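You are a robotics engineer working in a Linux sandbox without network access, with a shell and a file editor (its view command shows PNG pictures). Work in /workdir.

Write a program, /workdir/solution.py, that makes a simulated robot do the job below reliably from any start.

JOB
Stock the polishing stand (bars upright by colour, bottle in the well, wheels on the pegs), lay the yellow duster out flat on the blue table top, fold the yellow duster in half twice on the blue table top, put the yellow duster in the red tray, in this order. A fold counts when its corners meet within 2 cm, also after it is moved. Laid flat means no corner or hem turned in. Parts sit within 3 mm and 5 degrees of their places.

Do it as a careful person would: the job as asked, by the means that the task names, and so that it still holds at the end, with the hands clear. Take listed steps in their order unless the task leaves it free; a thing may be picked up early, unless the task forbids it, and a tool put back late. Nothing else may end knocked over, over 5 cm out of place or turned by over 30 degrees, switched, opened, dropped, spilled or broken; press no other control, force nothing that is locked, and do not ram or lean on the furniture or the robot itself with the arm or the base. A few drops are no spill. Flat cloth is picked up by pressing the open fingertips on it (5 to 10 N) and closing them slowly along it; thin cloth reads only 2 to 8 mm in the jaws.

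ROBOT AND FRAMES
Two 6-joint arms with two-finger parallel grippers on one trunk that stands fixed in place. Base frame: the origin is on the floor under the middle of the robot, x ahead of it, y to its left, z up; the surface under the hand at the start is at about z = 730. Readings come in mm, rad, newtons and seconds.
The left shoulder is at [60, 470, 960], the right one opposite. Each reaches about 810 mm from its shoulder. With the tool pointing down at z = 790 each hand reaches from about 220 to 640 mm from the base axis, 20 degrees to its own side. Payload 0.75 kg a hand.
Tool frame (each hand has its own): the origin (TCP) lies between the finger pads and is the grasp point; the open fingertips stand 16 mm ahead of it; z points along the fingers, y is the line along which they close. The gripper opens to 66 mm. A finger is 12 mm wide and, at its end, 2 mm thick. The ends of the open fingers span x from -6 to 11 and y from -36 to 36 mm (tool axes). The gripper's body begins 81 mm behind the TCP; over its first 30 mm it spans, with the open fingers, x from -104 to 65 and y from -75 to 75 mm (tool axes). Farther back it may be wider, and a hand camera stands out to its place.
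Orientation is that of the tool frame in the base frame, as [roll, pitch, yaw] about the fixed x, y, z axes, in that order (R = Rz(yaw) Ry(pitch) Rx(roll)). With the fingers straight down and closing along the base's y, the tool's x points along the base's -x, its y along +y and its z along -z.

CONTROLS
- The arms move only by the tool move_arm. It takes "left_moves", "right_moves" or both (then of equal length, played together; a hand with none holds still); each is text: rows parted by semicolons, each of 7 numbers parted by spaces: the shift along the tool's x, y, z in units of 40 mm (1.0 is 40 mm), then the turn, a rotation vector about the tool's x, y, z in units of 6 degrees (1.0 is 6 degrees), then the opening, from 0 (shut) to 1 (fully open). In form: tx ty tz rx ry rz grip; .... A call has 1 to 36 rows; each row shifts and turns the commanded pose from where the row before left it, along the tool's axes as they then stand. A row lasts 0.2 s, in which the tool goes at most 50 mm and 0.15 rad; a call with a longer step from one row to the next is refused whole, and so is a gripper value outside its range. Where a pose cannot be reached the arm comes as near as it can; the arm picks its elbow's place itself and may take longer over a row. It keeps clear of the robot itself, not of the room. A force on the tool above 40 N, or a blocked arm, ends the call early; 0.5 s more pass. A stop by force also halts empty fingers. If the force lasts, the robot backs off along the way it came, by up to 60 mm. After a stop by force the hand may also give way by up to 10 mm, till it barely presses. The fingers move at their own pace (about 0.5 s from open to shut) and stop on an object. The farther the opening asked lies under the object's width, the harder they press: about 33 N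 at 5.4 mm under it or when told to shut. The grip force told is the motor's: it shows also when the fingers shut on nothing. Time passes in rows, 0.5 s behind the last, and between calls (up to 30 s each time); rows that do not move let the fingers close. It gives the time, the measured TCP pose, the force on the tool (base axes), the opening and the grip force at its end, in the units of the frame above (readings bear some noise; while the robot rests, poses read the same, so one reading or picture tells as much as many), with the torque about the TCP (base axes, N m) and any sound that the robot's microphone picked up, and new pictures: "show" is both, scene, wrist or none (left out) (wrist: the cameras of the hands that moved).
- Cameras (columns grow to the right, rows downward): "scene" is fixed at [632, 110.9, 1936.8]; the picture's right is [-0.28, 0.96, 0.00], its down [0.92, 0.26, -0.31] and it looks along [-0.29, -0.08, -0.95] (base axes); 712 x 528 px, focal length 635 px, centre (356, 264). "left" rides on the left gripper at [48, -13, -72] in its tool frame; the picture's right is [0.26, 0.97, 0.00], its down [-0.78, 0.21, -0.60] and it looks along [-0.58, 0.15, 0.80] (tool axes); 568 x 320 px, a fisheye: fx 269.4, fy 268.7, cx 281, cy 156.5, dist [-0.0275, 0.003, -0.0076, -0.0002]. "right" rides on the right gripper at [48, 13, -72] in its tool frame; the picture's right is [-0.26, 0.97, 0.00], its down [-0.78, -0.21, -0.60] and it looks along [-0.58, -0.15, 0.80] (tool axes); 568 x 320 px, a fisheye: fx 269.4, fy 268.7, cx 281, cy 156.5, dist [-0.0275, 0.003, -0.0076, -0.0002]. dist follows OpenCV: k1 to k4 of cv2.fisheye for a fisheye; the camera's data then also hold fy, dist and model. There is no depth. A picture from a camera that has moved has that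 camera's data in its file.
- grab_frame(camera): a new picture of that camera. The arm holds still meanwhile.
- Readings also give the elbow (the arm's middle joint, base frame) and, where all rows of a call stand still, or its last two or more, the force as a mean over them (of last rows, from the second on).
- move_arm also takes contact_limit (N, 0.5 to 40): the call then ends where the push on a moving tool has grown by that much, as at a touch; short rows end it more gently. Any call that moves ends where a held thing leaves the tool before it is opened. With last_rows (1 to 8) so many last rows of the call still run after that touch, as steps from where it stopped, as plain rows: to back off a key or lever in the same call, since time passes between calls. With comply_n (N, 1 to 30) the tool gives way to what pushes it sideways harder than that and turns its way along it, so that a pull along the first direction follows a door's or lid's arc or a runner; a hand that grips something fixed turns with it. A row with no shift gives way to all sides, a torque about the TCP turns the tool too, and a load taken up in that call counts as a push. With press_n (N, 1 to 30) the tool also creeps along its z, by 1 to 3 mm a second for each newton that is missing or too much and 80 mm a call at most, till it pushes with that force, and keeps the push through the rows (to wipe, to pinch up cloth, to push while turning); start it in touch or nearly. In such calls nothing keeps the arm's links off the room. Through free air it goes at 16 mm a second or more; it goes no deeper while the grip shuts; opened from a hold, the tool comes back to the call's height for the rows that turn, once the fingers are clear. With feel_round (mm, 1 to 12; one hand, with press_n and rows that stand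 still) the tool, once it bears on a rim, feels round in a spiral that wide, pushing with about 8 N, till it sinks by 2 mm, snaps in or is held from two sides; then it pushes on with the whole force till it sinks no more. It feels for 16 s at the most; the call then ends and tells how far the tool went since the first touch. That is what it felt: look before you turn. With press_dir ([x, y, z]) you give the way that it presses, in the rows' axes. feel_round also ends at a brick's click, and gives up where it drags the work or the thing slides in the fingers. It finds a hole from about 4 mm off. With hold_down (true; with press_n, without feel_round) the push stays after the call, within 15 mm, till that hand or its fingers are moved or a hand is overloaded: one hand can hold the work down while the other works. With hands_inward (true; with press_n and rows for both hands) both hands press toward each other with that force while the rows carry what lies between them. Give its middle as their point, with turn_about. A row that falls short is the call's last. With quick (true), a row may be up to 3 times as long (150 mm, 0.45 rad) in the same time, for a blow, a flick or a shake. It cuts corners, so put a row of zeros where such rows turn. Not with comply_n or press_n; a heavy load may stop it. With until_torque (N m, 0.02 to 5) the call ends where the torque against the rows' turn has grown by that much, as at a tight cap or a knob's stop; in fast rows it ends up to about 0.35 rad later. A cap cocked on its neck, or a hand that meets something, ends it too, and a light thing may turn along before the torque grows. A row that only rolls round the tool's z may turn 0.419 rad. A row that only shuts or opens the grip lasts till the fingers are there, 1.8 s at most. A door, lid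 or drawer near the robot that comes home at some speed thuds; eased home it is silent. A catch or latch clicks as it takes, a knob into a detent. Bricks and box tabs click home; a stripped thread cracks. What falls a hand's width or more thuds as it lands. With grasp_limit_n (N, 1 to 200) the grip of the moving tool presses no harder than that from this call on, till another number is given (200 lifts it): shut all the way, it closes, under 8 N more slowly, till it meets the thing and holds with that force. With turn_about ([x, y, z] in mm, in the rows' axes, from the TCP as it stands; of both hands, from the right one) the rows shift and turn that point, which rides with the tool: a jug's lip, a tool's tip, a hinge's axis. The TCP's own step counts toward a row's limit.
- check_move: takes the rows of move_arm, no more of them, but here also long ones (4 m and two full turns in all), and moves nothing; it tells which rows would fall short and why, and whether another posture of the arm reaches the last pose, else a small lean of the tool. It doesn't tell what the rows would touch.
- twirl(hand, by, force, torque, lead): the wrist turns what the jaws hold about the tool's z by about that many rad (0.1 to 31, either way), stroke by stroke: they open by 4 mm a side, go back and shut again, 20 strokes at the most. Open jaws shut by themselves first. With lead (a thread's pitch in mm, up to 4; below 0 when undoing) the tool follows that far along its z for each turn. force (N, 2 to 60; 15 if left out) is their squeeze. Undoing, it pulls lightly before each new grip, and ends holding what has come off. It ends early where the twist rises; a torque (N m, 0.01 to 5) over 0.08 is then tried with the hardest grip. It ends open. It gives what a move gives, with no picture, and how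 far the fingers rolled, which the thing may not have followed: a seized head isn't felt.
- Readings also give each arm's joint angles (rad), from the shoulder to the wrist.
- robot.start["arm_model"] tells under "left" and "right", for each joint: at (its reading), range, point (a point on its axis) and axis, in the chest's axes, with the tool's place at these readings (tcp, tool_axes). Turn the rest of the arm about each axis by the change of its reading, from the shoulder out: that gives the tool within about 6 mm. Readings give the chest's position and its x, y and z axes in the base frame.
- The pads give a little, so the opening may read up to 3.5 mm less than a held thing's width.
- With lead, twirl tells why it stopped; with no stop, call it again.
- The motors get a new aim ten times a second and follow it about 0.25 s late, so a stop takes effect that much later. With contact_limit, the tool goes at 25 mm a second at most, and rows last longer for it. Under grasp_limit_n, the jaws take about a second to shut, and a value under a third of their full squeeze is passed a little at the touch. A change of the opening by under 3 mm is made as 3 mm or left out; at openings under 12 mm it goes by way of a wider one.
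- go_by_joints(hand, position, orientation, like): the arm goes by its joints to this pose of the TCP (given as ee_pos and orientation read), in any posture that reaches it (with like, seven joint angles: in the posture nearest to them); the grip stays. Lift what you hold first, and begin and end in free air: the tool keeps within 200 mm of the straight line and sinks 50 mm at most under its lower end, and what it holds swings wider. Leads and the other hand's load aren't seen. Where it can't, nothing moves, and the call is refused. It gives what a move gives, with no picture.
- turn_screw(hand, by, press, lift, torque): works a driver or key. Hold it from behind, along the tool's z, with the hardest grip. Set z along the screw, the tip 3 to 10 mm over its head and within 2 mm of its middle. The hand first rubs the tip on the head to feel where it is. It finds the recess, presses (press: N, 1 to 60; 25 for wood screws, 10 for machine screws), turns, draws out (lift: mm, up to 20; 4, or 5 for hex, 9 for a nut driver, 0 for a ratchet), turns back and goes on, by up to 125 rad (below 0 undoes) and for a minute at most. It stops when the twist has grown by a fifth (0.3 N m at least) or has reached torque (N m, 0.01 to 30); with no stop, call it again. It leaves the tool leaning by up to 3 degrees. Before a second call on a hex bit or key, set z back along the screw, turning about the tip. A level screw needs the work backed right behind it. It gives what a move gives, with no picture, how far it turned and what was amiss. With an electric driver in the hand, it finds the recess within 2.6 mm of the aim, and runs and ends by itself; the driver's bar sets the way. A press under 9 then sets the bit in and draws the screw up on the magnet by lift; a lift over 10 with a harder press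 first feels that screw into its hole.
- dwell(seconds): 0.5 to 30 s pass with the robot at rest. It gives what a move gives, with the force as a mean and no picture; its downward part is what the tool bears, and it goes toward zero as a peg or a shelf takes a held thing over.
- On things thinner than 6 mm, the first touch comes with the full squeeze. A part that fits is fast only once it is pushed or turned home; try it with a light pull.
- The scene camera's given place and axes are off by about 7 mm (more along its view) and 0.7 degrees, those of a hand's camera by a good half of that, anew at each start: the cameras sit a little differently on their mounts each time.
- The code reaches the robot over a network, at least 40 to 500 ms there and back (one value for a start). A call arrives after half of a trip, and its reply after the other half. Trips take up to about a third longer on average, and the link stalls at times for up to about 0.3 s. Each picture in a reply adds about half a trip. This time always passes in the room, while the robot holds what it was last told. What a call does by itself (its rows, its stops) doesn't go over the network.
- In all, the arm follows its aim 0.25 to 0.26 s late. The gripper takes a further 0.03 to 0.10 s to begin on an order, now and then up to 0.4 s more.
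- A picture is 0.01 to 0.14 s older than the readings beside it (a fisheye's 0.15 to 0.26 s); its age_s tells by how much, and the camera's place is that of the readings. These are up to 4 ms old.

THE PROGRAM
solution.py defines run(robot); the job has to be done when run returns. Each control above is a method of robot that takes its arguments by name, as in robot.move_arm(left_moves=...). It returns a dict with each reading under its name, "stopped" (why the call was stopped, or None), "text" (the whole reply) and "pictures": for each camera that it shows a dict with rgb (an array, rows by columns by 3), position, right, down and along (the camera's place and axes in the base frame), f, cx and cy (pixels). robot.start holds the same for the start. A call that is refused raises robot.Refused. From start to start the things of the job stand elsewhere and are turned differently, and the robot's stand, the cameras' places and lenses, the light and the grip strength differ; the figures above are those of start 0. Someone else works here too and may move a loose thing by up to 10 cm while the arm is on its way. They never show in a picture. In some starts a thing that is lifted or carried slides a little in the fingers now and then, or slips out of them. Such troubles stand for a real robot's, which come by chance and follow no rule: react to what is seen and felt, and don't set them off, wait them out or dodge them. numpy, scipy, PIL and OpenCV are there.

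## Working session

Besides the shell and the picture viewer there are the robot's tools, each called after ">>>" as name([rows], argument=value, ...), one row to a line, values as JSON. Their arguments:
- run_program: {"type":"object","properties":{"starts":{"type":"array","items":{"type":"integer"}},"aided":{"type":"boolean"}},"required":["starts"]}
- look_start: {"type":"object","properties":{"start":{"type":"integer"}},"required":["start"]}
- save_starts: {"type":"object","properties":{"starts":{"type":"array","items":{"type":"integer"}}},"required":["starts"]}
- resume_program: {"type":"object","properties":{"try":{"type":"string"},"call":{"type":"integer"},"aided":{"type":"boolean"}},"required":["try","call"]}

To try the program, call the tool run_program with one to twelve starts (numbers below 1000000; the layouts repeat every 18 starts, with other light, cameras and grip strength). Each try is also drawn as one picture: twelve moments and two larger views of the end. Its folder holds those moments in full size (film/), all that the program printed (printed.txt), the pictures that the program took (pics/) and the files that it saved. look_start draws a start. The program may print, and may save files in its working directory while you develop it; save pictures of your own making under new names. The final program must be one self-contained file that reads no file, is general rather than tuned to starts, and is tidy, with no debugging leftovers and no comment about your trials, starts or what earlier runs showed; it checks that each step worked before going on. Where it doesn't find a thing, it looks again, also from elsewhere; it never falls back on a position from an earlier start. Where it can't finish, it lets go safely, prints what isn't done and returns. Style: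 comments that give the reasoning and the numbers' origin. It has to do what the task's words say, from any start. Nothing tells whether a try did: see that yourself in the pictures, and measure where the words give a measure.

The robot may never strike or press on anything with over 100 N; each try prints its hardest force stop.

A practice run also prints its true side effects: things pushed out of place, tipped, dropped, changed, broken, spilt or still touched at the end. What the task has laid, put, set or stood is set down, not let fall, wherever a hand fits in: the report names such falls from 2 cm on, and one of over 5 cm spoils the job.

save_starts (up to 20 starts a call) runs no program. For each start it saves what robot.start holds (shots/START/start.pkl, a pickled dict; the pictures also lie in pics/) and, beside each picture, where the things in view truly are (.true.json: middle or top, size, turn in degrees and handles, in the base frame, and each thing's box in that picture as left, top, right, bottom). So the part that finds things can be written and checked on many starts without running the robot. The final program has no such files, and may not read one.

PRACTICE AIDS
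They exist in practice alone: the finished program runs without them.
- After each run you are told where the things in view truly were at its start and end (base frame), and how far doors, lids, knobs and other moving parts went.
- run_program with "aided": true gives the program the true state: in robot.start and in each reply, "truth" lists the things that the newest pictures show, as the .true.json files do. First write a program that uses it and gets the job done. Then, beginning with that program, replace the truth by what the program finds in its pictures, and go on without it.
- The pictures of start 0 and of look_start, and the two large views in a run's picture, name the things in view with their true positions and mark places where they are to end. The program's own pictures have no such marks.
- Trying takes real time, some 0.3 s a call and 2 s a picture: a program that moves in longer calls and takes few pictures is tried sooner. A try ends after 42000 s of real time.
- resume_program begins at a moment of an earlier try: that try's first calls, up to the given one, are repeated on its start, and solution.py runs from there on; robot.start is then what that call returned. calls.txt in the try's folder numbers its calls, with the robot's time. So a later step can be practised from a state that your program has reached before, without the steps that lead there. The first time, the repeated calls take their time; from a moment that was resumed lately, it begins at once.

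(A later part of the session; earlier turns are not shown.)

```bash
cd /workdir; for r in 101 109; do for f in runs/${r}_*/out.txt; do echo -n "$(echo $f | cut -c6-16) "; grep -E '= (fold_across|fold_along|into_tray)' $f | sed -E 's/ [0-9]+s [0-9]+w\]//; s/, /,/g; s/fold_across/1/; s/fold_along/  2/; s/into_tray/    T/; s/fill 0//; s/short /s/' | awk '/= 1/{p=$0; next} {if(p)print p; p=""; print}' | cut -c1-130; done; done
```

```text
101_start36 [252 = 1 [[-66,150,1],[-67,-142,1],[-69,-146,3],[-69,140,2]] top 14 GAP [(5,4),(10,10)] [148. 294.] s5 .995 3 True
[278 =   2 [[-64,-69,16],[-69,-65,1],[-71,-68,2],[-68,-73,16]] top 21 GAP [17  8] [147. 147.] s6 fill 1.000 0 True
[291 =     T [[-71,-55,19],[-69,-71,5],[-71,-73,8],[-67,-65,24]] top 24 GAP [21 18] [147. 151.] s6 .996 2 True
101_start37 [271 = 1 [[-75,-144,15],[-74,141,6],[-70,147,2],[-71,-147,9]] top 16 GAP [(8,7),(8,5)] [147. 295.] s6 fill 1.000 2 True
[296 =   2 [[-76,-73,14],[8,-75,12],[20,-55,9],[-72,-76,8]] top 39 GAP [98 98] [147. 148.] s15 .991 -3 True
[309 =     T [[-74,-75,19],[2,-74,19],[-6,-53,10],[-71,-80,13]] top 46 GAP [76 76] [148. 156.] s18 fill 1.049 -11 False
[497 = 1 [[-62,-152,5],[-57,-137,3],[-69,149,1],[-48,124,1]] top 18 GAP [(16,16),(32,32)] [146. 294.] s14 .990 2 True
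[511 =   2 [[-69,-141,4],[-55,-128,3],[-54,152,1],[-9,126,1]] top 35 GAP [(19,19),(51,51)] [145. 278.] s13 .988 -35 False
101_start38 101_start39 101_start40 [236 = 1 [[-74,-141,6],[-44,-133,12],[-70,144,1],[-73,147,1]] top 18 GAP [(32,31),(4,4)] [145. 294.] s10 .995 6 True
[261 =   2 [[-88,-74,9],[-58,-67,10],[-38,-4,20],[-8,-71,15]] top 48 GAP [87 86] [173. 158.] s59 .919 5 False
101_start41 [239 = 1 [[-66,149,1],[-70,-146,1],[-74,-151,1],[-72,146,5]] top 14 GAP [(6,6),(8,7)] [146. 296.] s6 .996 1 True
[264 =   2 [[-68,-75,16],[-74,-66,1],[-79,-70,2],[-69,-72,4]] top 26 GAP [18 12] [148. 142.] s14 fill 1.002 0 True
[277 =     T [[-69,-71,21],[-71,-67,5],[-76,-69,6],[-68,-70,9]] top 29 GAP [17  8] [148. 143.] s10 fill 1.003 2 True
101_start42 101_start43 [401 = 1 [[-62,142,1],[-71,144,4],[-72,-140,2],[-63,-140,1]] top 16 GAP [(10,9),(9,9)] [149. 293.] s6 .993 0 True
[426 =   2 [[-57,-71,16],[-69,-75,13],[-79,-62,2],[-72,-62,1]] top 24 GAP [28 24] [154. 150.] s14 .988 0 True
[439 =     T [[-60,-62,18],[-63,-74,21],[-74,-66,9],[-66,-72,5]] top 32 GAP [18 14] [150. 147.] s12 .990 -6 True
101_start44 [383 = 1 [[-66,144,10],[-51,132,13],[-53,-152,5],[-63,-144,1]] top 24 GAP [(19,19),(13,13)] [146. 291.] s10 .984 0 True
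[408 =   2 [[-65,-74,15],[-41,-50,7],[-65,-70,1],[-75,-62,1]] top 23 GAP [37 36] [149. 148.] s10 .995 1 True
[421 =     T [[-61,-76,20],[-44,-48,11],[-65,-73,5],[-70,-68,5]] top 27 GAP [34 33] [149. 148.] s12 .988 -1 True
101_start45 101_start46 [430 = 1 [[-69,135,18],[-67,-134,14],[-64,-142,5],[-58,148,1]] top 19 GAP [(13,9),(24,17)] [146. 291.] s10 .988 3 True
[444 =   2 [[167,67,9],[-98,9,1],[-177,40,3],[-19,9,1]] top 28 GAP [(85,85),(79,79)] [331. 125.] s78 .796 44 False
101_start47 [262 = 1 [[-57,-144,1],[-63,149,1],[-70,150,6],[-66,-139,4]] top 17 GAP [(9,7),(12,11)] [147. 292.] s10 .994 5 True
[287 =   2 [[-57,-73,1],[-63,-53,13],[-69,-70,3],[-71,-67,2]] top 40 GAP [24 21] [146. 153.] s11 .988 3 True
[300 =     T [[-58,-75,5],[-71,-29,16],[-75,-60,6],[-72,-69,7]] top 41 GAP [49 48] [146. 165.] s15 .978 -5 False
109_start48 [358 = 1 [[79,149,1],[80,144,22],[81,-150,9],[46,-115,1]] top 22 GAP [(22,5),(50,49)] [149. 299.] s8 .993 -6 True
[382 =   2 [[83,75,1],[84,69,18],[62,67,8],[1,-18,10]] top 32 GAP [105 105] [151. 149.] s12 .984 -11 True
[389 =     T [[83,75,1],[84,69,18],[62,67,8],[0,-18,10]] top 32 GAP [105 105] [151. 148.] s12 .984 -10 False
[396 =     T [[83,75,1],[84,69,18],[62,67,8],[0,-18,10]] top 32 GAP [105 105] [151. 148.] s12 .984 -11 False
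[403 =     T [[83,75,1],[84,69,18],[62,67,8],[0,-18,10]] top 32 GAP [105 105] [151. 148.] s12 .984 -11 False
[410 =     T [[83,75,1],[84,69,18],[62,67,8],[0,-18,10]] top 32 GAP [105 105] [151. 148.] s12 .984 -11 False
[781 = 1 [[78,-148,9],[52,-127,1],[71,151,1],[80,134,10]] top 18 GAP [(35,34),(22,20)] [149. 297.] s11 .987 -9 True
[805 =   2 [[77,65,20],[46,27,25],[74,80,1],[82,62,9]] top 34 GAP [65 60] [150. 154.] s15 .963 -13 True
[812 =     T [[77,65,20],[45,27,25],[73,80,1],[81,62,9]] top 34 GAP [65 60] [150. 154.] s15 .963 -13 False
[819 =     T [[77,65,20],[46,27,25],[73,80,1],[81,62,9]] top 34 GAP [65 60] [150. 154.] s15 .963 -13 False
[826 =     T [[77,65,20],[46,27,25],[73,80,1],[81,62,9]] top 34 GAP [65 60] [150. 154.] s15 .963 -13 False
[833 =     T [[77,65,20],[46,27,25],[73,80,1],[81,62,9]] top 34 GAP [65 60] [150. 154.] s15 .963 -13 False
109_start49 [262 = 1 [[76,-148,3],[73,148,6],[65,151,5],[68,-146,2]] top 16 GAP [(9,9),(9,9)] [148. 297.] s5 .998 -7 True
[286 =   2 [[66,61,12],[75,79,6],[66,82,5],[62,45,10]] top 25 GAP [38 38] [149. 160.] s10 .994 -8 False
[596 = 1 [[65,149,5],[70,133,6],[75,-147,1],[65,-143,1]] top 18 GAP [(17,17),(11,11)] [146. 295.] s7 .991 -7 True
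[620 =   2 [[66,77,4],[71,60,5],[65,74,22],[64,44,30]] top 30 GAP [42 32] [147. 148.] s15 .984 -5 True
[637 =     T [[56,77,5],[72,64,8],[71,74,21],[70,47,34]] top 34 GAP [44 33] [146. 145.] s12 .994 7 True
109_start50 [412 = 1 [[69,-144,8],[66,150,2],[53,151,11],[59,-141,7]] top 16 GAP [(15,12),(11,11)] [149. 294.] s5 .989 -10 True
[436 =   2 [[66,59,20],[66,80,2],[53,82,11],[49,42,19]] top 39 GAP [45 42] [148. 156.] s15 .981 -11 True
[453 =     T [[68,62,22],[64,83,5],[51,83,13],[50,41,20]] top 40 GAP [47 44] [147. 152.] s11 .976 -4 True
109_start51 [314 = 1 [[68,-151,4],[56,-147,4],[60,141,1],[61,143,2]] top 21 GAP [(13,13),(2,2)] [147. 294.] s7 .994 -7 True
[338 =   2 [[71,35,23],[61,17,14],[56,84,1],[57,85,2]] top 48 GAP [70 69] [149. 155.] s16 .975 -10 True
[345 =     T [[71,36,23],[60,17,14],[56,85,1],[56,86,2]] top 48 GAP [70 69] [149. 154.] s16 .975 -10 False
[352 =     T [[71,36,23],[60,17,14],[55,85,1],[56,86,2]] top 48 GAP [70 69] [149. 154.] s16 .976 -11 False
[359 =     T [[71,36,23],[60,17,14],[56,85,1],[56,86,2]] top 48 GAP [70 69] [149. 154.] s16 .976 -10 False
[366 =     T [[71,36,23],[60,17,14],[55,85,1],[56,86,2]] top 48 GAP [70 69] [149. 154.] s16 .975 -11 False
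[458 = 1 [[60,145,1],[66,145,14],[69,-147,16],[53,-149,11]] top 16 GAP [(14,6),(17,16)] [149. 295.] s6 .991 -7 True
[482 =   2 [[61,74,1],[68,73,15],[70,48,16],[54,39,18]] top 38 GAP [40 37] [149. 150.] s12 .990 -15 True
[489 =     T [[61,74,1],[67,74,15],[69,49,16],[53,39,18]] top 38 GAP [40 37] [148. 150.] s12 .990 -15 False
[496 =     T [[61,74,1],[67,74,15],[69,48,16],[53,39,18]] top 38 GAP [40 37] [148. 150.] s12 .990 -15 False
[503 =     T [[61,74,1],[67,74,15],[69,49,16],[53,39,18]] top 38 GAP [40 37] [148. 150.] s12 .990 -15 False
[510 =     T [[61,74,1],[67,74,15],[69,49,16],[53,39,18]] top 38 GAP [40 37] [148. 150.] s12 .990 -15 False
109_start52 [398 = 1 [[68,145,7],[63,-143,7],[59,-145,6],[38,135,1]] top 16 GAP [(4,4),(32,31)] [148. 295.] s6 .994 -8 True
[422 =   2 [[78,67,8],[58,56,16],[47,46,18],[46,60,1]] top 27 GAP [39 38] [158. 150.] s18 .981 -8 False
[565 = 1 [[66,149,8],[59,145,6],[58,-152,1],[64,-134,7]] top 24 GAP [(8,8),(20,19)] [147. 299.] s8 .991 -9 True
[589 =   2 [[66,82,7],[59,77,5],[50,43,26],[57,41,17]] top 26 GAP [46 43] [149. 163.] s11 .993 -12 False
109_start53 [681 = 1 [[61,151,1],[67,-141,2],[67,-145,18],[69,142,6]] top 18 GAP [(16,4),(13,12)] [147. 295.] s8 .996 -6 True
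[705 =   2 [[60,79,1],[58,57,24],[59,78,16],[70,70,3]] top 42 GAP [32 22] [150. 147.] s8 .994 -4 True
[722 =     T [[57,77,5],[65,61,34],[65,79,16],[64,76,5]] top 38 GAP [34 18] [147. 142.] s7 .997 -3 True
109_start54 [252 = 1 [[72,-148,1],[71,149,1],[74,150,1],[74,-146,1]] top 14 GAP [(3,3),(4,4)] [150. 298.] s3 .996 -7 True
[276 =   2 [[60,49,19],[72,78,1],[75,79,1],[65,54,20]] top 23 GAP [39 34] [149. 159.] s7 .997 -6 False
[605 = 1 [[67,-148,1],[68,144,1],[71,149,13],[70,-143,15]] top 16 GAP [(14,6),(15,6)] [148. 298.] s9 .992 -7 True
[629 =   2 [[58,57,24],[68,71,1],[76,76,4],[66,69,7]] top 25 GAP [33 26] [148. 150.] s5 .999 -10 True
[646 =     T [[61,69,24],[68,72,5],[74,76,7],[73,72,9]] top 26 GAP [23 15] [147. 145.] s6 fill 1.000 0 True
109_start55 [274 = 1 [[44,-138,1],[62,148,4],[72,137,12],[49,-157,3]] top 19 GAP [(17,15),(19,19)] [147. 302.] s11 .970 -5 True
[287 =   2 [[44,-139,1],[61,147,4],[71,136,12],[49,-157,3]] top 19 GAP [(17,15),(19,19)] [147. 301.] s12 .970 -5 False
[300 =   2 [[44,-139,1],[61,147,4],[71,136,12],[49,-157,3]] top 19 GAP [(17,15),(19,19)] [147. 301.] s12 .970 -5 False
[313 =   2 [[44,-139,1],[61,147,4],[71,136,12],[49,-157,3]] top 19 GAP [(17,15),(19,19)] [147. 301.] s12 .970 -5 False
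[326 =   2 [[44,-139,1],[61,147,4],[71,136,12],[49,-157,3]] top 19 GAP [(17,15),(19,19)] [147. 301.] s12 .970 -5 False
[662 = 1 [[59,145,4],[56,-137,4],[59,-147,29],[66,135,20]] top 29 GAP [(27,10),(20,13)] [145. 298.] s11 .995 -8 True
[686 =   2 [[58,80,4],[27,-2,43],[61,-2,35],[66,70,20]] top 43 GAP [95 87] [146. 163.] s12 .988 -14 False
109_start56 [521 = 1 [[64,151,8],[71,144,17],[75,-147,12],[69,-144,6]] top 17 GAP [(13,10),(9,7)] [147. 297.] s5 .994 -8 True
[545 =   2 [[68,76,6],[72,69,19],[57,65,33],[55,5,24]] top 33 GAP [74 71] [152. 148.] s9 .989 -7 True
[562 =     T [[56,79,5],[70,75,12],[60,69,34],[52,-9,14]] top 37 GAP [88 87] [148. 143.] s9 .993 7 True
[703 = 1 [[74,-139,19],[63,139,26],[60,151,3],[65,-145,1]] top 26 GAP [(26,12),(21,11)] [148. 294.] s13 .990 -10 True
[727 =   2 [[59,55,13],[67,72,26],[64,84,3],[55,34,17]] top 31 GAP [53 51] [153. 163.] s13 .976 -12 False
109_start57 [388 = 1 [[67,-148,6],[73,-143,7],[75,146,6],[69,145,4]] top 15 GAP [(9,9),(6,6)] [149. 295.] s6 .993 -7 True
[412 =   2 [[59,57,18],[61,60,19],[76,75,5],[71,74,3]] top 22 GAP [28 25] [151. 154.] s5 fill 1.000 -6 True
[429 =     T [[60,65,29],[65,65,26],[69,82,5],[63,71,6]] top 35 GAP [31 20] [151. 145.] s9 .979 -5 True
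109_start61 [965 = 1 [[91,-10,1],[76,-121,3],[41,89,36],[124,122,1]] top 50 GAP [116 112] [142. 295.] s12 .990 -7 True
[989 =   2 [[91,-84,1],[76,-195,3],[41,14,36],[123,47,1]] top 50 GAP [116 112] [143. 148.] s12 .989 -7 True
[1006 =     T [[61,-324,1],[21,-428,3],[35,-216,36],[123,-203,1]] top 50 GAP [116 112] [146. 140.] s16 .990 7 True
[1131 = 1 [[100,-10,1],[90,-121,3],[47,87,36],[128,123,1]] top 50 GAP [116 112] [137. 296.] s10 .996 -9 True
[1155 =   2 [[98,-88,1],[85,-199,3],[47,10,36],[129,44,1]] top 50 GAP [116 112] [137. 162.] s19 fill 1.001 -8 False
109_start62 [316 = 1 [[70,-148,7],[62,-145,6],[68,150,6],[74,146,8]] top 19 GAP [(8,8),(7,6)] [148. 294.] s6 .996 -5 True
[340 =   2 [[65,62,5],[63,44,7],[71,81,6],[76,77,8]] top 26 GAP [38 38] [150. 161.] s8 .997 -6 False
```

```bash
cd /workdir
cd sim; cat rig.py sweep.py e4.py e3.py; wc -l cl.py; sed -n 1,200p cl.py
```

```text
"""the program's own motions on the model"""
from cl import *
from dry import *
import lib,dry
Z=np.array([0,0,730.])
def cloth_truth(*a): pass
lib.cloth_truth=cloth_truth
def outline(X,tri):
    im=np.zeros((1000,900),np.uint8)
    for t in tri: cv2.fillConvexPoly(im,np.rint((X[t,:2]+(0,300))*8).astype(np.int32),1,shift=3)
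    P=gaussian_filter1d(max(cv2.findContours(im,cv2.RETR_EXTERNAL,cv2.CHAIN_APPROX_NONE)[0],key=len)[:,0]-(0,300.),2.0,axis=0,mode='wrap')
    if cross(P,np.roll(P,-1,0)).sum()<0: P=P[::-1]
    c=Cloth.__new__(Cloth); a=np.r_[0,np.cumsum(norm(P-np.roll(P,-1,0)))]
    c.outline=np.array([np.interp(np.arange(0,a[-1],STEP),a[:-1],x) for x in P.T]).T; c.area=cross(P,np.roll(P,-1,0)).sum()/2
    c.middle=mask_pixels(im).mean(0)-(0,300); c.free=np.ones(len(c.outline),bool); return c
def draw(s,X=None,az=35,el=28,scale=1.5,centre=None,size=(420,300),hands=True):
    X=s.X() if X is None else X; c=(X.min(0)+X.max(0))/2 if centre is None else centre; e=np.array([np.cos(az*DEG)*np.cos(el*DEG),np.sin(az*DEG)*np.cos(el*DEG),np.sin(el*DEG)]); r=unit(np.cross(UP,e)); u=np.cross(e,r)
    pr=lambda P:np.c_[(P-c)@r*scale+size[0]/2,-(P-c)@u*scale+size[1]/2,(P-c)@e]; V=pr(X); im=np.full((size[1],size[0],3),(120,140,170),np.uint8); zb=np.full(im.shape[:2],-1e9); L=unit(np.array([.3,-.4,.85]))
    for t in s.tri:
        A=V[t]; x0,y0=np.floor(A[:,:2].min(0)).astype(int).clip(0); x1,y1=np.minimum(np.ceil(A[:,:2].max(0)).astype(int)+1,size); M=np.c_[A[:,:2],np.ones(3)]
        if x1<=x0 or y1<=y0 or abs(np.linalg.det(M))<1: continue
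        yy,xx=np.mgrid[y0:y1,x0:x1]; b=np.dstack([xx,yy,np.ones_like(xx)])@np.linalg.inv(M); z=b@A[:,2]; m=(b.min(2)>=-1e-6)&(z>zb[y0:y1,x0:x1])
        n=unit(np.cross(X[t[1]]-X[t[0]],X[t[2]]-X[t[0]])); col=np.array((250,215,60) if n@e>0 else (250,150,70))*(0.62+0.38*(n@L)*np.sign(n@e))
        zb[y0:y1,x0:x1][m]=z[m]; im[y0:y1,x0:x1][m]=(col*np.where(b.min(2)[m]<0.025,0.8,1)[:,None]).astype(np.uint8)
    for k,i in enumerate([0,N*(N-1),N*N-1,N-1]): q=tuple(V[i,:2].astype(int).tolist()); cv2.circle(im,q,2,(255,0,255),-1); cv2.putText(im,str(k),(q[0]+3,q[1]),0,.35,(120,0,120),1)
    for n in s.aim if hands else ():
        p,R,w=s.hand(n)
        for side in (1,-1): cv2.polylines(im,[pr(p+np.array([(-9,side*w/2,-24),(-1.4,side*w/2,16),(8.2,side*w/2,16),(14,side*w/2,-24)])@R.T)[:,:2].astype(np.int32)],False,(0,0,0),1)
    return im
class Rig:
    def __init__(r,ck='109_start54/ck236.pkl',**k):
        w=r.w=restore('/workdir/runs/'+ck); s=r.s=Sim(tray=w.tray.p[:2],**k); r.held={}; r.film=[]; r.every=0; r.count=0; r.view={}
        w.play=r.play; w.hold_still=r.still; w.press=r.press; w.fly=r.fly; w.park=r.park; w.duster=lambda h=0: outline(s.X(),s.tri); w.look=lambda *a:None; w.rig=r
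    def flat(r,turn=0,yaw=0.,shift=(0,0),seed=0,noise=0.):
        s=r.s; s.setX(s.x0*1000@rot_z(turn*np.pi/2+yaw).T+(*(r.w.bed+shift),1.3)); s.rest=np.random.default_rng(seed).normal(0,noise*DEG,len(s.rest)); s.th[:]=0; r.park(); s.row({},0.3)
    def crease(r,corner,kind,angle):
        """a set that makes a corner stand up"""
        s=r.s; ij=np.array(np.divmod(s.H[:,:2],N)).transpose(1,2,0); d=np.abs(ij-[(0,0),(N-1,0),(N-1,N-1),(0,N-1)][corner]); k=d.sum(2)
        if corner%2: s.rest[(k==kind).all(1)]=angle*DEG
        else: s.rest[(d.max(2)==kind).all(1)]=0.8*angle*DEG; s.rest[(d[...,0]==d[...,1]).all(1)&(d.max((1,2))<=kind)]=0*angle*DEG
    def snap(r,**k): r.film.append(draw(r.s,**{**r.view,**k}))
    def park(r,*arms):
        for a in arms or r.w.arms: r.s.put(a.name,np.array([0,1000. if a.name=='left' else -1000,500]),DOWN,66); a.width=a.opening=66; r.s.pins.pop(a.name,None); r.held.pop(a.name,None)
    def fly(r,arm,goal,opening=None,**k):
        arm.width=arm.opening=arm.opening if opening is None else opening; r.s.put(arm.name,goal.p-Z,goal.R,arm.width); arm.read_q=arm.solve(goal)-arm.offset
    def press(r,arm,force,way):
        s,n,P=r.s,arm.name,arm.pose; w=s.hand(n)[2]; U=s.under(n,P.p-Z,P.R,w); tipz=[(P.p-Z+P.R@(x,side*(w/2+1),16))[2] for side in (1,-1) for x in (-1.4,8.2)]
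        if n in r.held: U=[(side,o,[h for h in hits if h[0]<z+1]) for (side,o,hits),z in zip(U,tipz)]
        gaps=np.array([z-(1+1.5*len(h) if h else 0) for z,(_,_,h) in zip(tipz,U)]); P=P.raised(-gaps.min()); gaps-=gaps.min()
        items=[(t,b,P.R.T@(o+(0,0,1.2+1.9*i)-P.p+Z)-(0,side*w/2,0),side) for k,(side,o,hits) in enumerate(U) if gaps[k//2*2:k//2*2+2].min()<1.6 for i,(_,t,b) in enumerate(hits) if r.all_layers or i==len(hits)-1]
        for k in (0,2):
            if not U[k][2] and not U[k+1][2]: s.ext[n]=U[k][0]
        s.row({n:(P.p-Z,P.R,s.aim[n][2]*1000)},0.15); s.fix(n,items); s.row({},0.1); arm.read_q=arm.solve(P)-arm.offset; r.held.pop(n,None)
    all_layers=True
    def still(r,openings,rows=1,**o): r.play({a:[a.pose]*rows for a in openings},{a:np.resize(v,rows) for a,v in openings.items()},pressing=True)
    def play(r,paths,openings=None,pressing=False,**o):
        s=r.s; count=max(map(len,paths.values())); s.lag=not pressing and not openings and all(a.name in r.held for a in paths)
        for a in paths:
            if not pressing and a.name not in r.held: s.pins.pop(a.name,None)
        for i in range(count):
            goals={}; shut=[]
            for a,path in paths.items():
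                P=path[min(i,len(path)-1)]; ws=np.atleast_1d((openings or {}).get(a,a.opening)); wd=ws[min(i,len(ws)-1)]; n=a.name
                if wd>0 and n in r.held: r.held.pop(n); s.pins.pop(n,None)
                if wd==0 and a.opening>0: shut.append(a)
                a.opening=wd; a.width=wd if n not in r.held else a.width; goals[n]=(P.p-Z,P.R,8. if a in shut else r.held.get(n,wd)); a.read_q=a.solve(P)-a.offset
            idle=not s.pins and np.abs(s.v).max()<30*s.P['dt'] and all(g[0][2]-25>s.X()[:,2].max() and s.hand(n)[0][2]-25>s.X()[:,2].max() for n,g in goals.items())
            if idle:
                for n,g in goals.items(): s.put(n,*g)
                continue
            s.kick=0
            for a in paths:
                if pressing and i<2 and a.name in s.pins and a.name not in r.held and goals[a.name][2]<s.hand(a.name)[2]:
                    p,R,wd=s.hand(a.name); L=(s.X()-p)@R; s.kick=s.kick+25*((np.abs(L[:,0]-3.4)<26)&(np.abs(L[:,1])<wd/2-10))
            s.row(goals); s.kick=0
            for a in shut:
                k=s.clamp(a.name); a.width=1+1.3*k if k else 0; r.held[a.name]=2.5*k+0.5; s.aim[a.name][2]=r.held[a.name]/1000
            r.count+=1
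            if r.every and r.count%r.every==0: r.snap()
        if s.lag: s.row({},0.5); s.lag=False
    def report(r,tag=''):
        r.park(); r.s.row({},0.4); c=r.w.duster(); m,ahead,size=c.frame(); C=r.s.corners(); local=np.c_[(C[:,:2]-m)@np.array([ahead,left_of(ahead)]).T,C[:,2]]
        g=[(round(norm(C[i]-C[j])),round(norm((C[i]-C[j])[:2]))) for i in range(4) for j in range(i) if norm(C[i]-C[j])<120]
        print('=',tag,np.round(local).astype(int).tolist(),'top',round(r.s.X()[:,2].max()),'GAP',g if len(g)<3 else np.max(g,0),np.round(size),'t %.0f'%(time.time()-T0),flush=True); return c
T0=time.time()
"""python3 sweep.py name seconds : random trials of job() from name.py on cached strips; appends to name.log"""
from rig import *
import io,contextlib,pickle,json
exec(open('/workdir/dev/folds.py').read()); name=sys.argv[1]; rng=np.random.default_rng(); U=lambda a,b: round(float(rng.uniform(a,b)),1); pick=lambda *v: v[rng.integers(len(v))]
def peek(*a): pass
def strip(k):
    g=np.random.default_rng(k); mu=round(g.uniform(.55,.9),2); P=dict(c=[14,15,16,17,18,20][k//2],yld=round(g.uniform(40,55)),mut=mu,muc=mu,b=.2); r=Rig(**P); r.w.settle=lambda *a:0; f='/workdir/sim/st/%d.pkl'%k; r.park()
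    if not os.path.exists(f):
        r.flat(noise=4,turn=k%2,seed=k); f1c(r.w,r.w.duster(),pitch=35,x=295); r.report(); pickle.dump(r.s.save(),open(f,'wb'))
    r.s.load(pickle.load(open(f,'rb'))); return r,{**P,'turn':k%2,'k':k}
def gaps(r):
    C=r.s.corners(); D=C[:,None]-C; return round(norm(D).max(),1),round(norm(D[...,:2]).max(),1)
def slip_off(w,arms,way,far):
    widths=np.array([13.,22.]); w.play({a:[a.pose.moved(a.pose.R[:,1]*-np.sign(a.pose.R[:2,1]@way)*x/2) for x in widths] for a in arms},{a:widths for a in arms})
    w.play({a:through([a.pose,a.pose.moved(np.r_[far*way,4]),a.pose.moved(np.r_[(far+15)*way,50])],14) for a in arms})
def slip_off(w,arms,way,far): r=w.rig; r.s.P['air']=60; r.park(); r.s.row({},0.2); r.s.P['air']=.5
def hung(r,a): return tips(a)[2]-730-r.s.X()[:,2].min()+rng.normal(0,3)
exec(open(name+'.py').read())
if __name__=='__main__':
  while time.time()-T0<float(sys.argv[2]):
    out=io.StringIO(); P={}
    with contextlib.redirect_stdout(out):
        try: r,P=strip(int(rng.integers(12))); job(r,r.w,r.w.duster(),P); r.report(); P['g3'],P['g2']=gaps(r); P['top']=round(r.s.X()[:,2].max()); P['line']=out.getvalue().strip().split('\n')[-1]
        except Lost: P['g3']=P['g2']=99
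    print(json.dumps(P),file=open(name+'.log','a'))
"""python3 e4.py jN "k list" "call" out"""
import sys; A=sys.argv[:]
from sweep import *
import sweep; FILM=[]
for k in eval(A[2]):
    r,P=strip(k); w=r.w; c=w.duster(); print(P); r.view=dict(az=30,el=25,scale=1.5)
    try: exec(A[3]); r.report('end'); r.snap(az=45,el=45,scale=2)
    except Lost: print('lost'); r.snap()
    FILM+=r.film
show(FILM,int(A[5]) if len(A)>5 else 5,0.75,out='/workdir/v/%s.png'%A[4])
from rig import *
exec(open('/workdir/dev/folds.py').read()); FILM=[]
for k in eval(sys.argv[1]):
    print(k); r=Rig(**{**dict(mut=.5,muc=.5),**k}); w=r.w; w.settle=lambda *a:0; r.flat(noise=3,turn=k.get("turn",0),seed=k.get("seed",0)); c=w.duster()
    try:
        f1c(w,c,pitch=35,x=295); c=r.report('f1'); r.view=dict(az=30,el=25,scale=1.5)
        exec(sys.argv[2]); c=r.report('f2'); r.snap(az=45,el=45,scale=2)
    except Lost: print('lost'); r.snap()
    FILM+=r.film
show(FILM,5,0.8,out='/workdir/v/%s.png'%sys.argv[3])
115 cl.py
"""my own rough model of the duster (numpy, guessed parameters) and two floating hands; mm, vertex mass 1"""
import os; os.environ['OMP_NUM_THREADS']=os.environ['OPENBLAS_NUM_THREADS']='1'
import sys; sys.path.insert(0,'/workdir/dev')
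import numpy as np, time, cv2, scipy.sparse as sp
from scipy.spatial.transform import Rotation
N=13; NV=N*N; G=9810.
def cr(u,v): return u[:,[1,2,0]]*v[:,[2,0,1]]-u[:,[2,0,1]]*v[:,[1,2,0]]
def dot(u,v): return np.einsum('ij,ij->i',u,v)
FV=np.array([(x,side*out,16-up) for side in (1,-1) for up in (0,60) for x in (-1.4-0.19*up,8.2+0.15*up) for out in (0,2+0.45*up)]); FS=np.repeat([1,-1],8)
FQ=[(0,1,3,2),(0,2,6,4),(1,3,7,5),(0,1,5,4),(2,3,7,6)]
FT=np.array([t for a,b,c,d in FQ for t in ((a,b,c),(a,c,d))]); FE=np.array([(0,1),(1,3),(3,2),(2,0),(0,4),(1,5),(2,6),(3,7)])
DEF=dict(dt=0.0008,mut=0.4,muc=0.5,muf=1.0,c=22.,yld=45.,tray=(400,425),ks=0.25,kd=0.25,kc=1.,air=0.5,b=0.,thick=2.5)
class Sim:
    def __init__(s,**k):
        P=s.P={**DEF,**k}; h=292/(N-1); g=(np.arange(N)-6)*h; s.x0=np.array([(x,y,0) for x in g for y in g])/1000
        s.tri=np.array([t for i in range(N-1) for j in range(N-1) for a in [i*N+j] for t in ((a,a+N,a+N+1),(a,a+N+1,a+1))]); E={}
        for t in s.tri:
            for i in range(3): E[t[i],t[(i+1)%3]]=t[(i+2)%3]
        s.H=np.array([(a,b,c,E[b,a]) for (a,b),c in E.items() if a<b and (b,a) in E]); s.E=np.array(sorted({tuple(sorted(e)) for e in E})); ne=len(s.E)
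        s.D=sp.csr_matrix((np.tile([-1.,1],ne),s.E.ravel(),np.arange(ne+1)*2),(ne,NV)); s.DT=s.D.T.tocsr(); s.L0=np.linalg.norm(s.D@s.x0,axis=1)*1000; s.L=s.L0.copy()
        s.ke=np.where(s.L0>h*1.1,P['kd'],P['ks'])
        L=np.linalg.norm(s.x0[s.H[:,0]]-s.x0[s.H[:,1]],axis=1)*1000; s.k=P['c']**3*G/h**2*L*L/(h*h)*2*P['dt']**2; s.rest=np.zeros(len(L)); s.th=np.zeros(len(L)); s.idx=(s.H.T[:,:,None]*3+np.arange(3)).ravel()
        tx,ty=P['tray']; rim=np.array([(tx+a*102.5,ty+b*102.5,z) for z in (-5,24) for a,b in ((1,1),(-1,1),(-1,-1),(1,-1))]); o=NV+32
        s.x=np.vstack([s.x0*1000,np.zeros((32,3)),rim]); s.v=np.zeros_like(s.x)      # v: mm per step
        s.AT=np.vstack([s.tri,*[FT+NV+8*i for i in range(4)],[(o+a,o+b,o+c) for i in range(4) for j in [(i+1)%4] for a,b,c in ((i,j,j+4),(i,j+4,i+4))]])
        s.AE=np.vstack([s.E,*[FE+NV+8*i for i in range(4)],[(o+4+i,o+4+(i+1)%4) for i in range(4)]]); V=np.arange(len(s.x))
        s.okVT=~(V[:,None,None]==s.AT).any(2)&((V[:,None]<NV)|(s.AT[:,0]<NV))
        s.okEE=~(s.E[:,None,:,None]==s.AE[None,:,None,:]).any((2,3))&(np.arange(ne)[:,None]<np.arange(len(s.AE)))
        s.aim={}; s.ext={}; s.kick=0; s.pins={}; s.ids=np.zeros(0,int); s.n=s.T=np.zeros((0,3)); s.xb=None; s.count=0; s.TT=np.zeros((NV,2)); s.fb=0
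        for n,y in (('left',1),('right',-1)): s.put(n,np.array([0,1000.*y,500]),np.eye(3),66)
    def X(s): return s.x[:NV].copy()
    def setX(s,X): s.x[:NV]=X; s.v[:]=0; s.xb=None; s.L=np.linalg.norm(s.D@X,axis=1)
    def bend(s):
        a,b,c,d=(s.x[s.H[:,i]] for i in range(4)); e=b-a; ca=c-a; da=d-a; n1=cr(e,ca); n2=cr(da,e); l2=dot(e,e); l=np.sqrt(l2)
        th=np.arctan2(dot(cr(n2,n1),e)/l,dot(n1,n2)); dth=(th-s.th+np.pi)%(2*np.pi)-np.pi; s.th=th=s.th+dth
        y=np.radians(s.P['yld']); s.rest=np.clip(s.rest,np.minimum(th,3.1)-y,np.maximum(th,-3.1)+y)
        T=-s.k*(th-s.rest+s.P['b']*th+dth*1.5+6*(th-th.clip(-3.04,3.04)))
        g1=n1*(T*l/np.maximum(dot(n1,n1),5e4))[:,None]; g2=n2*(T*l/np.maximum(dot(n2,n2),5e4))[:,None]; gb=-(dot(ca,e)/l2)[:,None]*g1-(dot(da,e)/l2)[:,None]*g2
        s.fb=np.bincount(s.idx,np.concatenate([-g1-g2-gb,gb,g1,g2]).ravel(),3*NV).reshape(-1,3)-s.v[:NV]*s.P['air']*s.P['dt']; s.fb[:,2]-=G*s.P['dt']**2*(1-s.kick)
    def broad(s):
        x=s.x.astype(np.float32); s.xb=s.x.copy(); m=7; T=x[s.AT]; lo,hi=T.min(1)-m,T.max(1)+m; ok=s.okVT.copy()
        for k in range(3): ok&=(x[:,None,k]>lo[:,k])&(x[:,None,k]<hi[:,k])
        s.vt=np.nonzero(ok); T=x[s.AE]; lo,hi=T.min(1)-m/2,T.max(1)+m/2; ok=s.okEE.copy(); ne=len(s.E)
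        for k in range(3): ok&=(hi[:ne,None,k]>lo[:,k])&(lo[:ne,None,k]<hi[:,k])
        i,j=np.nonzero(ok); a=x[s.E[i,0]]; u=x[s.E[i,1]]-a; c=x[s.AE[j,0]]; w=x[s.AE[j,1]]-c; r=a-c; A,B,C,D,E=dot(u,u),dot(u,w),dot(w,w),dot(u,r),dot(w,r)
        p=((B*E-C*D)/(A*C-B*B+1)).clip(0,1); q=((B*p+E)/C).clip(0,1); p=((B*q-D)/A).clip(0,1); d=r+p[:,None]*u-q[:,None]*w; k=dot(d,d)<m*m; s.ee=i[k],j[k]
    def narrow(s):
        x=s.x
        if s.xb is None or np.abs(x-s.xb).max()>3.5: s.broad()
        i,j=s.vt; t=s.AT[j]; a=x[t[:,0]]; u=x[t[:,1]]-a; w=x[t[:,2]]-a; r=x[i]-a; A,B,C,D,E=dot(u,u),dot(u,w),dot(w,w),dot(u,r),dot(w,r); det=A*C-B*B+1e-6
        p=(C*D-B*E)/det; q=(A*E-B*D)/det; k=np.flatnonzero((p>-.02)&(q>-.02)&(p+q<1.02)); p,q=p[k],q[k]
        I1=np.c_[i[k],t[k]]; W1=np.c_[np.ones(len(k)),p+q-1,-p,-q]; n1=cr(u[k],w[k]); id1=i[k]*1000+j[k]
        i,j=s.ee; a=x[s.E[i,0]]; u=x[s.E[i,1]]-a; c=x[s.AE[j,0]]; w=x[s.AE[j,1]]-c; r=a-c; A,B,C,D,E=dot(u,u),dot(u,w),dot(w,w),dot(u,r),dot(w,r); det=A*C-B*B+1e-6
        p=(B*E-C*D)/det; q=(A*E-B*D)/det; k=np.flatnonzero((p>0)&(p<1)&(q>0)&(q<1)&(det>0.06*A*C)); p,q=p[k],q[k]
        I=np.vstack([I1,np.c_[s.E[i[k]],s.AE[j[k]]]]); W=np.vstack([W1,np.c_[1-p,p,q-1,-q]]); n=np.vstack([n1,cr(u[k],w[k])]); ids=np.r_[id1,1000000+i[k]*1000+j[k]]
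        n/=np.sqrt(dot(n,n))[:,None]+1e-9; gap=dot(n,np.einsum('ij,ijk->ik',W,x[I])); sign=np.sign(gap); T=np.zeros_like(n)
        if len(s.ids):
            at=np.searchsorted(s.ids,ids).clip(0,len(s.ids)-1); old=s.ids[at]==ids; sign[old]=np.sign(dot(s.n[at[old]],n[old])); T[old]=s.T[at[old]]
        gap*=sign; k=(gap<5)&(gap>-2.5); I,W=I[k],W[k]; s.n=(n*sign[:,None])[k]; s.ids=ids[k]; s.T=T[k]; rigid=(I>=NV).any(1)
        s.W=sp.csr_matrix((W.ravel(),I.ravel(),np.arange(len(I)+1)*4),(len(I),len(x))); s.WT=s.W.T
        s.thick=np.where(rigid,1.0,s.P['thick']); s.mu=np.where((I>=NV+32).any(1),s.P['mut'],np.where(rigid,s.P['muf'],s.P['muc']))
        aW=np.abs(W)*(I<NV); load=np.bincount(I.ravel(),(aW*aW.sum(1)[:,None]).ravel(),len(x)); s.kk=np.minimum(0.2,0.9/(load[I].max(1,initial=0)+1e-6))[:,None]
    def step(s):
        P=s.P; x,v=s.x,s.v; s.count+=1
        if s.xb is None or s.count>=s.next: s.narrow(); s.next=s.count+int(np.clip(1.2/(np.abs(v).max()+1e-6),3,24))
        if s.count%3==0: s.bend()
        e=s.D@x[:NV]; L=np.sqrt(dot(e,e)); dl=L-s.L0; f=s.fb-s.DT@(e*((s.ke*np.maximum(dl,dl*P['kc'])+0.08*(L-s.L))/L)[:,None]); s.L=L
        if len(s.ids):
            u=s.W@v; un=dot(u,s.n); pen=s.thick-dot(s.W@x,s.n); Nf=np.maximum(0,pen-0.5*un)*(pen>0); ut=u-un[:,None]*s.n; T=s.T+ut
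            T*=np.minimum(1,s.mu*Nf/(np.sqrt(dot(T,T))+1e-12))[:,None]; f+=(s.WT@(s.kk*(Nf[:,None]*s.n-1.5*T+0.5*s.T)))[:NV]; s.T=T
        pen=1.25-x[:NV,2]; Nf=np.maximum(0,pen-0.7*v[:NV,2])*(pen>0); T=s.TT+v[:NV,:2]; T*=np.minimum(1,P['mut']*Nf/(np.hypot(T[:,0],T[:,1])+1e-12))[:,None]; f[:,2]+=0.25*Nf; f[:,:2]-=0.15*(1.7*T-0.7*s.TT); s.TT=T
        v[:NV]+=f
        for n,(vs,W,Wi,A) in s.pins.items():
            h=s.sl(n); v[vs]+=(Wi@(0.25*(A@x[h]-W@x[vs])+0.6*(A@v[h]-W@v[vs]))).clip(-1.5,1.5)
        x+=v
    def sl(s,n): o=NV+16*(n=='right'); return slice(o,o+16)
    def fix(s,n,items):
        if not items: s.pins.pop(n,None); return
        vs=np.unique([s.tri[t] for t,*_ in items]); W=np.zeros((len(items),len(vs))); A=np.zeros((len(items),16))
        for i,(t,b,loc,side) in enumerate(items):
            W[i,np.searchsorted(vs,s.tri[t])]=b
            for k,sd in enumerate((1,-1)): A[i,8*k:8*k+8]=np.r_[loc,1]@np.linalg.pinv(np.c_[FV[8*k:8*k+8],np.ones(8)])*(0.5 if side==0 else side==sd)
        s.pins[n]=vs,W,W.T@np.linalg.inv(W@W.T+0.05*np.eye(len(W))),A
    def cast(s,o,u):
        """(distance, triangle, weights) of the layers on a line"""
        T=s.X()[s.tri]; A=np.stack([T[:,1]-T[:,0],T[:,2]-T[:,0],np.tile(-u,(len(T),1))],2); ok=np.abs(np.linalg.det(A))>1; A[~ok]=np.eye(3)
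        r=np.linalg.solve(A,(o-T[:,0])[...,None])[...,0]; hit=ok&(r[:,0]>=0)&(r[:,1]>=0)&(r[:,:2].sum(1)<1)
        return sorted([(r[t,2],t,(1-r[t,0]-r[t,1],r[t,0],r[t,1])) for t in np.flatnonzero(hit)],key=lambda h:h[0])
    def under(s,n,p,R,w):
        out=[]
        for side in (1,-1):
            for x in (-1.4,8.2):
                o=p+R@(x,side*(w/2+1),16); o[2]=0; out.append((side,o,s.cast(o,np.array([0,0,1.]))))
        return out
    def clamp(s,n):
        p,R,w=s.hand(n); items=[]; layers=0; s.ext.pop(n,0)
        for x,z in ((-1.4,14),(8.2,14),(3.4,6),(3.4,-2)):
            hits=[h for h in s.cast(p+R@(x,0,z),R[:,1]) if abs(h[0])<w/2+3]; layers=max(layers,len(hits))
            items+=[(t,b,(x,(i-(len(hits)-1)/2)*2.4,z),0) for i,(_,t,b) in enumerate(hits)]
        s.fix(n,items); return layers
    def hand(s,n): a=s.aim[n]; return a[0]*1000,a[1],a[2]*1000
    def verts(s,p,R,w,n=None): return (FV+np.outer(FS*w/2,(0,1,0))+np.outer(2.5*(FS==s.ext.get(n,0)),(0,0,1)))@R.T+p
    def put(s,n,p,R,w): s.aim[n]=[p/1000,R.copy(),w/1000]; s.x[s.sl(n)]=s.verts(p,R,w); s.v[s.sl(n)]=0; s.xb=None
    def row(s,goals,T=0.2):
        m=max(1,round(T/0.04)); k=int(T/m/s.P['dt']); was={n:s.verts(*s.hand(n),n) for n in s.aim}
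        for n,(p,R,w) in goals.items(): s.aim[n]=[p/1000,R.copy(),w/1000]
        for j in range(m):
            for n in s.aim: s.v[s.sl(n)]=(was[n]+(j+1)/m*(s.verts(*s.hand(n),n)-was[n])-s.x[s.sl(n)])/k*(0.27 if s.lag and n in s.pins else 1)
            s.next=0
            for i in range(k): s.step()
        s.v[NV:]=0
    lag=False
    def save(s): return dict(x=s.X(),rest=s.rest.copy(),th=s.th.copy())
    def load(s,S): s.setX(S['x']); s.rest=S['rest'].copy(); s.th=S['th'].copy(); s.pins={}; s.ids=np.zeros(0,int)
    def corners(s): return s.X()[[0,N*(N-1),N*N-1,N-1]]
```

```bash
cd /workdir/sim; python3 an.py j7; python3 - <<'E'
import json
for l in open('j7.log'):
    P=json.loads(l)
    if P['pull']>=0 and 'line' in P: print(P['k'],P['lift'],P['again'],P['pull'],P['back'],P['part'],P['pitch'],P['line'][3:].replace(', ',',').split(' t ')[0])
E
```

```text
52 median 24.4 ok 0.42 lost 0
c       14..15.8: 40 23% | 15.8..17: 24 45% | 17..18: 27 31% | 18..20: 19 52%
yld     43..44: 24 40% | 44..45: 34 31% | 45..49: 20 58% | 49..55: 35 23%
mut     0.58..0.73: 34 33% | 0.73..0.77: 35 35% | 0.77..0.88: 23 45% | 0.88..0.88: 19 64%
muc     0.58..0.73: 34 33% | 0.73..0.77: 35 35% | 0.77..0.88: 23 45% | 0.88..0.88: 19 64%
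turn    0: 22 41% | 1: 26 42%
lift    55: 35 35% | 78: 20 58% | 90: 29 33%
pull    -30: 37 16% | -15: 34 29% | 0: 18 66% | 15: 19 64%
back    0: 33 40% | 15: 20 46% | 30: 27 42%
part    0.44: 22 40% | 0.5: 27 43% | 0.56: 26 42%
pitch   25: 20 57% | 45: 31 32%
speed   12: 29 43% | 20: 22 40%
again   0: 20 45% | 60: 37 25% | 75: 35 44%
10 55 75 15 0 0.5 45 [[69,-75,4],[70,-71,6],[78,-59,1],[68,-74,1]] top 29 GAP [19 18] [149. 148.]
4 90 0 0 15 0.44 25 [[58,-68,6],[62,-62,8],[79,-68,1],[77,-76,3]] top 27 GAP [22 21] [155. 150.]
9 55 60 15 30 0.56 45 [[70,-65,5],[46,-72,1],[58,-82,2],[54,-84,4]] top 58 GAP [26 25] [143. 151.]
4 78 0 15 30 0.44 25 [[72,-73,3],[72,-71,6],[75,-55,1],[65,-72,1]] top 25 GAP [19 19] [147. 145.]
8 55 60 0 0 0.5 25 [[70,-74,1],[75,-68,4],[61,-15,1],[34,-21,1]] top 46 GAP [64 64] [153. 146.]
0 55 60 15 15 0.44 25 [[59,-82,1],[71,-68,3],[76,-52,1],[31,-54,1]] top 52 GAP [45 45] [147. 151.]
11 55 75 15 15 0.44 45 [[74,-70,8],[73,-65,1],[71,-75,3],[72,-76,5]] top 16 GAP [12 11] [147. 150.]
0 55 60 0 0 0.5 25 [[47,-71,1],[63,-66,7],[58,-29,1],[41,-41,1]] top 36 GAP [44 44] [141. 146.]
0 78 0 15 30 0.5 25 [[73,-74,3],[75,-70,6],[73,-61,1],[64,-75,1]] top 26 GAP [17 17] [148. 147.]
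2 78 0 15 0 0.44 45 [[68,-76,5],[69,-71,7],[81,-60,1],[75,-72,3]] top 22 GAP [20 20] [150. 148.]
6 90 0 0 0 0.5 25 [[69,-76,5],[71,-71,7],[75,-63,1],[66,-75,2]] top 26 GAP [15 15] [147. 148.]
6 55 75 0 30 0.56 45 [[74,-73,4],[75,-70,6],[72,-57,1],[65,-71,2]] top 25 GAP [16 16] [149. 145.]
10 90 0 15 15 0.44 25 [[62,-79,6],[70,-67,8],[75,-67,1],[74,-76,3]] top 24 GAP [19 18] [148. 151.]
5 78 0 15 30 0.44 25 [[73,-70,7],[50,-40,1],[73,-72,1],[72,-75,3]] top 19 GAP [41 41] [147. 149.]
9 78 0 0 0 0.44 45 [[73,-71,8],[73,-65,1],[71,-74,3],[72,-75,5]] top 18 GAP [11 10] [147. 148.]
1 90 0 15 0 0.56 45 [[68,-70,7],[68,-62,1],[71,-70,3],[68,-74,5]] top 39 GAP [12 12] [139. 146.]
3 78 0 15 15 0.5 45 [[71,-68,2],[74,-58,1],[25,-71,1],[47,-49,4]] top 44 GAP [51 51] [142. 146.]
5 90 0 0 30 0.44 25 [[72,-71,7],[75,-58,1],[69,-72,2],[71,-75,4]] top 23 GAP [18 17] [147. 146.]
9 90 0 15 30 0.56 45 [[71,-71,7],[75,-64,1],[75,-71,3],[71,-76,5]] top 20 GAP [13 12] [148. 149.]
10 78 0 0 15 0.5 25 [[70,-75,4],[71,-71,7],[76,-60,1],[70,-73,2]] top 24 GAP [17 17] [148. 147.]
4 78 0 15 15 0.44 25 [[70,-75,3],[71,-71,6],[78,-58,1],[69,-73,1]] top 23 GAP [18 18] [148. 147.]
11 55 60 15 15 0.5 45 [[72,-71,7],[75,-62,1],[73,-72,2],[72,-74,5]] top 21 GAP [13 12] [147. 147.]
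6 90 0 0 0 0.56 25 [[69,-75,4],[71,-71,6],[76,-58,1],[66,-73,1]] top 26 GAP [19 19] [147. 146.]
```

```bash
cd /workdir; cat >> dev/folds.py <<'E'
def f2t(w, cloth, inset=12, back=15, lift=78, pull=8, z1=32, z2=9, part=0.47, gape=44, hang=106, p0=20, p1=45, sweep=125, speed=18, drop=.85, comb=True, lean2=0, mid=True):
    middle, ahead, size = cloth.frame(); along = left_of(ahead); a = w.left
    centre, depth = cloth.chord(middle, ahead, 24)
    C = cloth.chord(centre - (depth / 2 - 25) * ahead, along, 12)[0] - (25 - inset) * ahead
    h = angle_of(ahead) / DEG; M = C + (part * depth - inset + pull * 0.5) * ahead; widths = closing(gape, 7)
    w.pinch(a, tips_at(at(C, 0), h * DEG, 0), 46)
    glide(w, a, [(*(C + pull * ahead), lift, h, back, 0), (*(C + pull * 0.5 * ahead), z1, h, back * 0.3, 0)], 12)
    w.hold_still({a: [24, gape]}, 2); glide(w, a, [(*M, z1, h, lean2, 0), (*M, z2, h, lean2, 0)], 12, False)
    if mid: peek(w, 'ruck')
    w.hold_still({a: widths}, len(widths), grasp_limit_n=200); note('held', a.width, tips(a)); w.check_hold(a)
    end = np.array([M[0] + 10, w.lane[1] - 95])
    glide(w, a, [(*M, hang + 40, h, 0, 0)]); peek(w, 'hang')
    lay = [(hang + sweep, hang + 35, p0), (hang + sweep - 10, hang + 15, p0), (hang, drop * hang, p0), (0.72 * hang, 0.72 * hang, (p0 + p1) / 2), (0.45 * hang, 0.55 * hang, p1), (0.2 * hang, 0.32 * hang, p1), (5, 22, p1), (0, 11, p1)]
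    glide(w, a, [(*(end - s * Y), z, 0, -3, p) for s, z, p in lay], speed)
    unhand(w, a, Y)
E
for i in 1 2 3; do echo "f2t(w,c); c=rel(w,'f2')"; done > dev/queue.txt; ./b.sh main_k5
```

```text
(no output)
```

>>> resume_program(try="109_start54", call=252, aided=true)

```text
start 54: the program ran to its end; ended at 565 s after 19 calls; force stops 0; side effects: none; picture: runs/121_start54/film.png
truly, at the start (base frame, mm): compound bar middle [380.0, -221.0, 766.0], turned -118.0 degrees; compound bar middle [386.0, -277.0, 766.0], turned 44.0 degrees; compound bar middle [316.0, 28.0, 766.0], turned 109.0 degrees; felt wheel middle [332.0, -69.0, 739.0], turned 58.0 degrees; felt wheel middle [305.0, -216.0, 739.0], turned 76.0 degrees; felt wheel middle [303.0, -331.0, 739.0], turned 110.0 degrees; polish bottle middle [433.0, -380.0, 770.0], turned -48.0 degrees; yellow duster middle [505.0, 97.0, 750.0], its own corners [[527.0, 59.0, 731.0], [508.0, -37.0, 733.0], [458.0, 104.0, 799.0], [561.0, 197.0, 731.0]], 30% lying open; blue table top top [492.0, 80.0, 730.0], turned 90.0 degrees; red tray top [450.0, 375.0, 734.0], turned 90.0 degrees; red tray middle [450.0, 375.0, 742.0], turned -90.0 degrees
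truly, at the end (base frame, mm): compound bar middle [562.0, -142.0, 774.0], turned -90.0 degrees; compound bar middle [563.0, -202.0, 774.0], turned 90.0 degrees; compound bar middle [563.0, -261.0, 774.0], turned 90.0 degrees; felt wheel middle [500.0, -230.0, 747.0], turned 13.0 degrees; felt wheel middle [500.0, -146.0, 747.0], turned 49.0 degrees; felt wheel middle [500.0, -314.0, 747.0], turned 102.0 degrees; polish bottle middle [561.0, -330.0, 778.0], turned -6.0 degrees; yellow duster middle [353.0, 136.0, 738.0], its own corners [[404.0, 54.0, 739.0], [403.0, 56.0, 737.0], [402.0, 60.0, 731.0], [412.0, 64.0, 736.0]], 25% lying open; blue table top top [492.0, 80.0, 730.0], turned 90.0 degrees; red tray top [450.0, 375.0, 734.0], turned 90.0 degrees; brown spares box left lid wing middle [332.0, -685.0, 731.0], turned to 0.0 degrees (shut 90.0, open 0.0); white tray middle [192.0, 682.0, 740.0], turned 0.0 degrees; brown spares box lid middle [428.0, -688.0, 731.0], turned to 0.0 degrees (shut 90.0, open 0.0); brown spares box lid flap middle [428.0, -586.0, 731.0], turned to 0.0 degrees (shut 90.0, open 0.0); brown spares box left back ear middle [322.0, -795.0, 731.0], turned to 0.0 degrees (shut 90.0, open 0.0); clothes brush middle [202.0, 870.0, 778.0], turned 14.0 degrees
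truly, parts that move: brown spares box left lid wing turns from 90 (shut) to 0 (open) degrees: 0 at the start, 0 to 0 on the way, 0 at the end; brown spares box lid flap turns from 90 (shut) to 0 (open) degrees: 0 at the start, 0 to 0 on the way, 0 at the end; brown spares box lid turns from 90 (shut) to 0 (open) degrees: 0 at the start, 0 to 0 on the way, 0 at the end; brown spares box left back ear turns from 90 (shut) to 0 (open) degrees: 0 at the start, 0 to 0 on the way, 0 at the end; brown spares box back wall turns from 90 (shut) to 0 (open) degrees: -0 at the start, -0 to -0 on the way, -0 at the end
```

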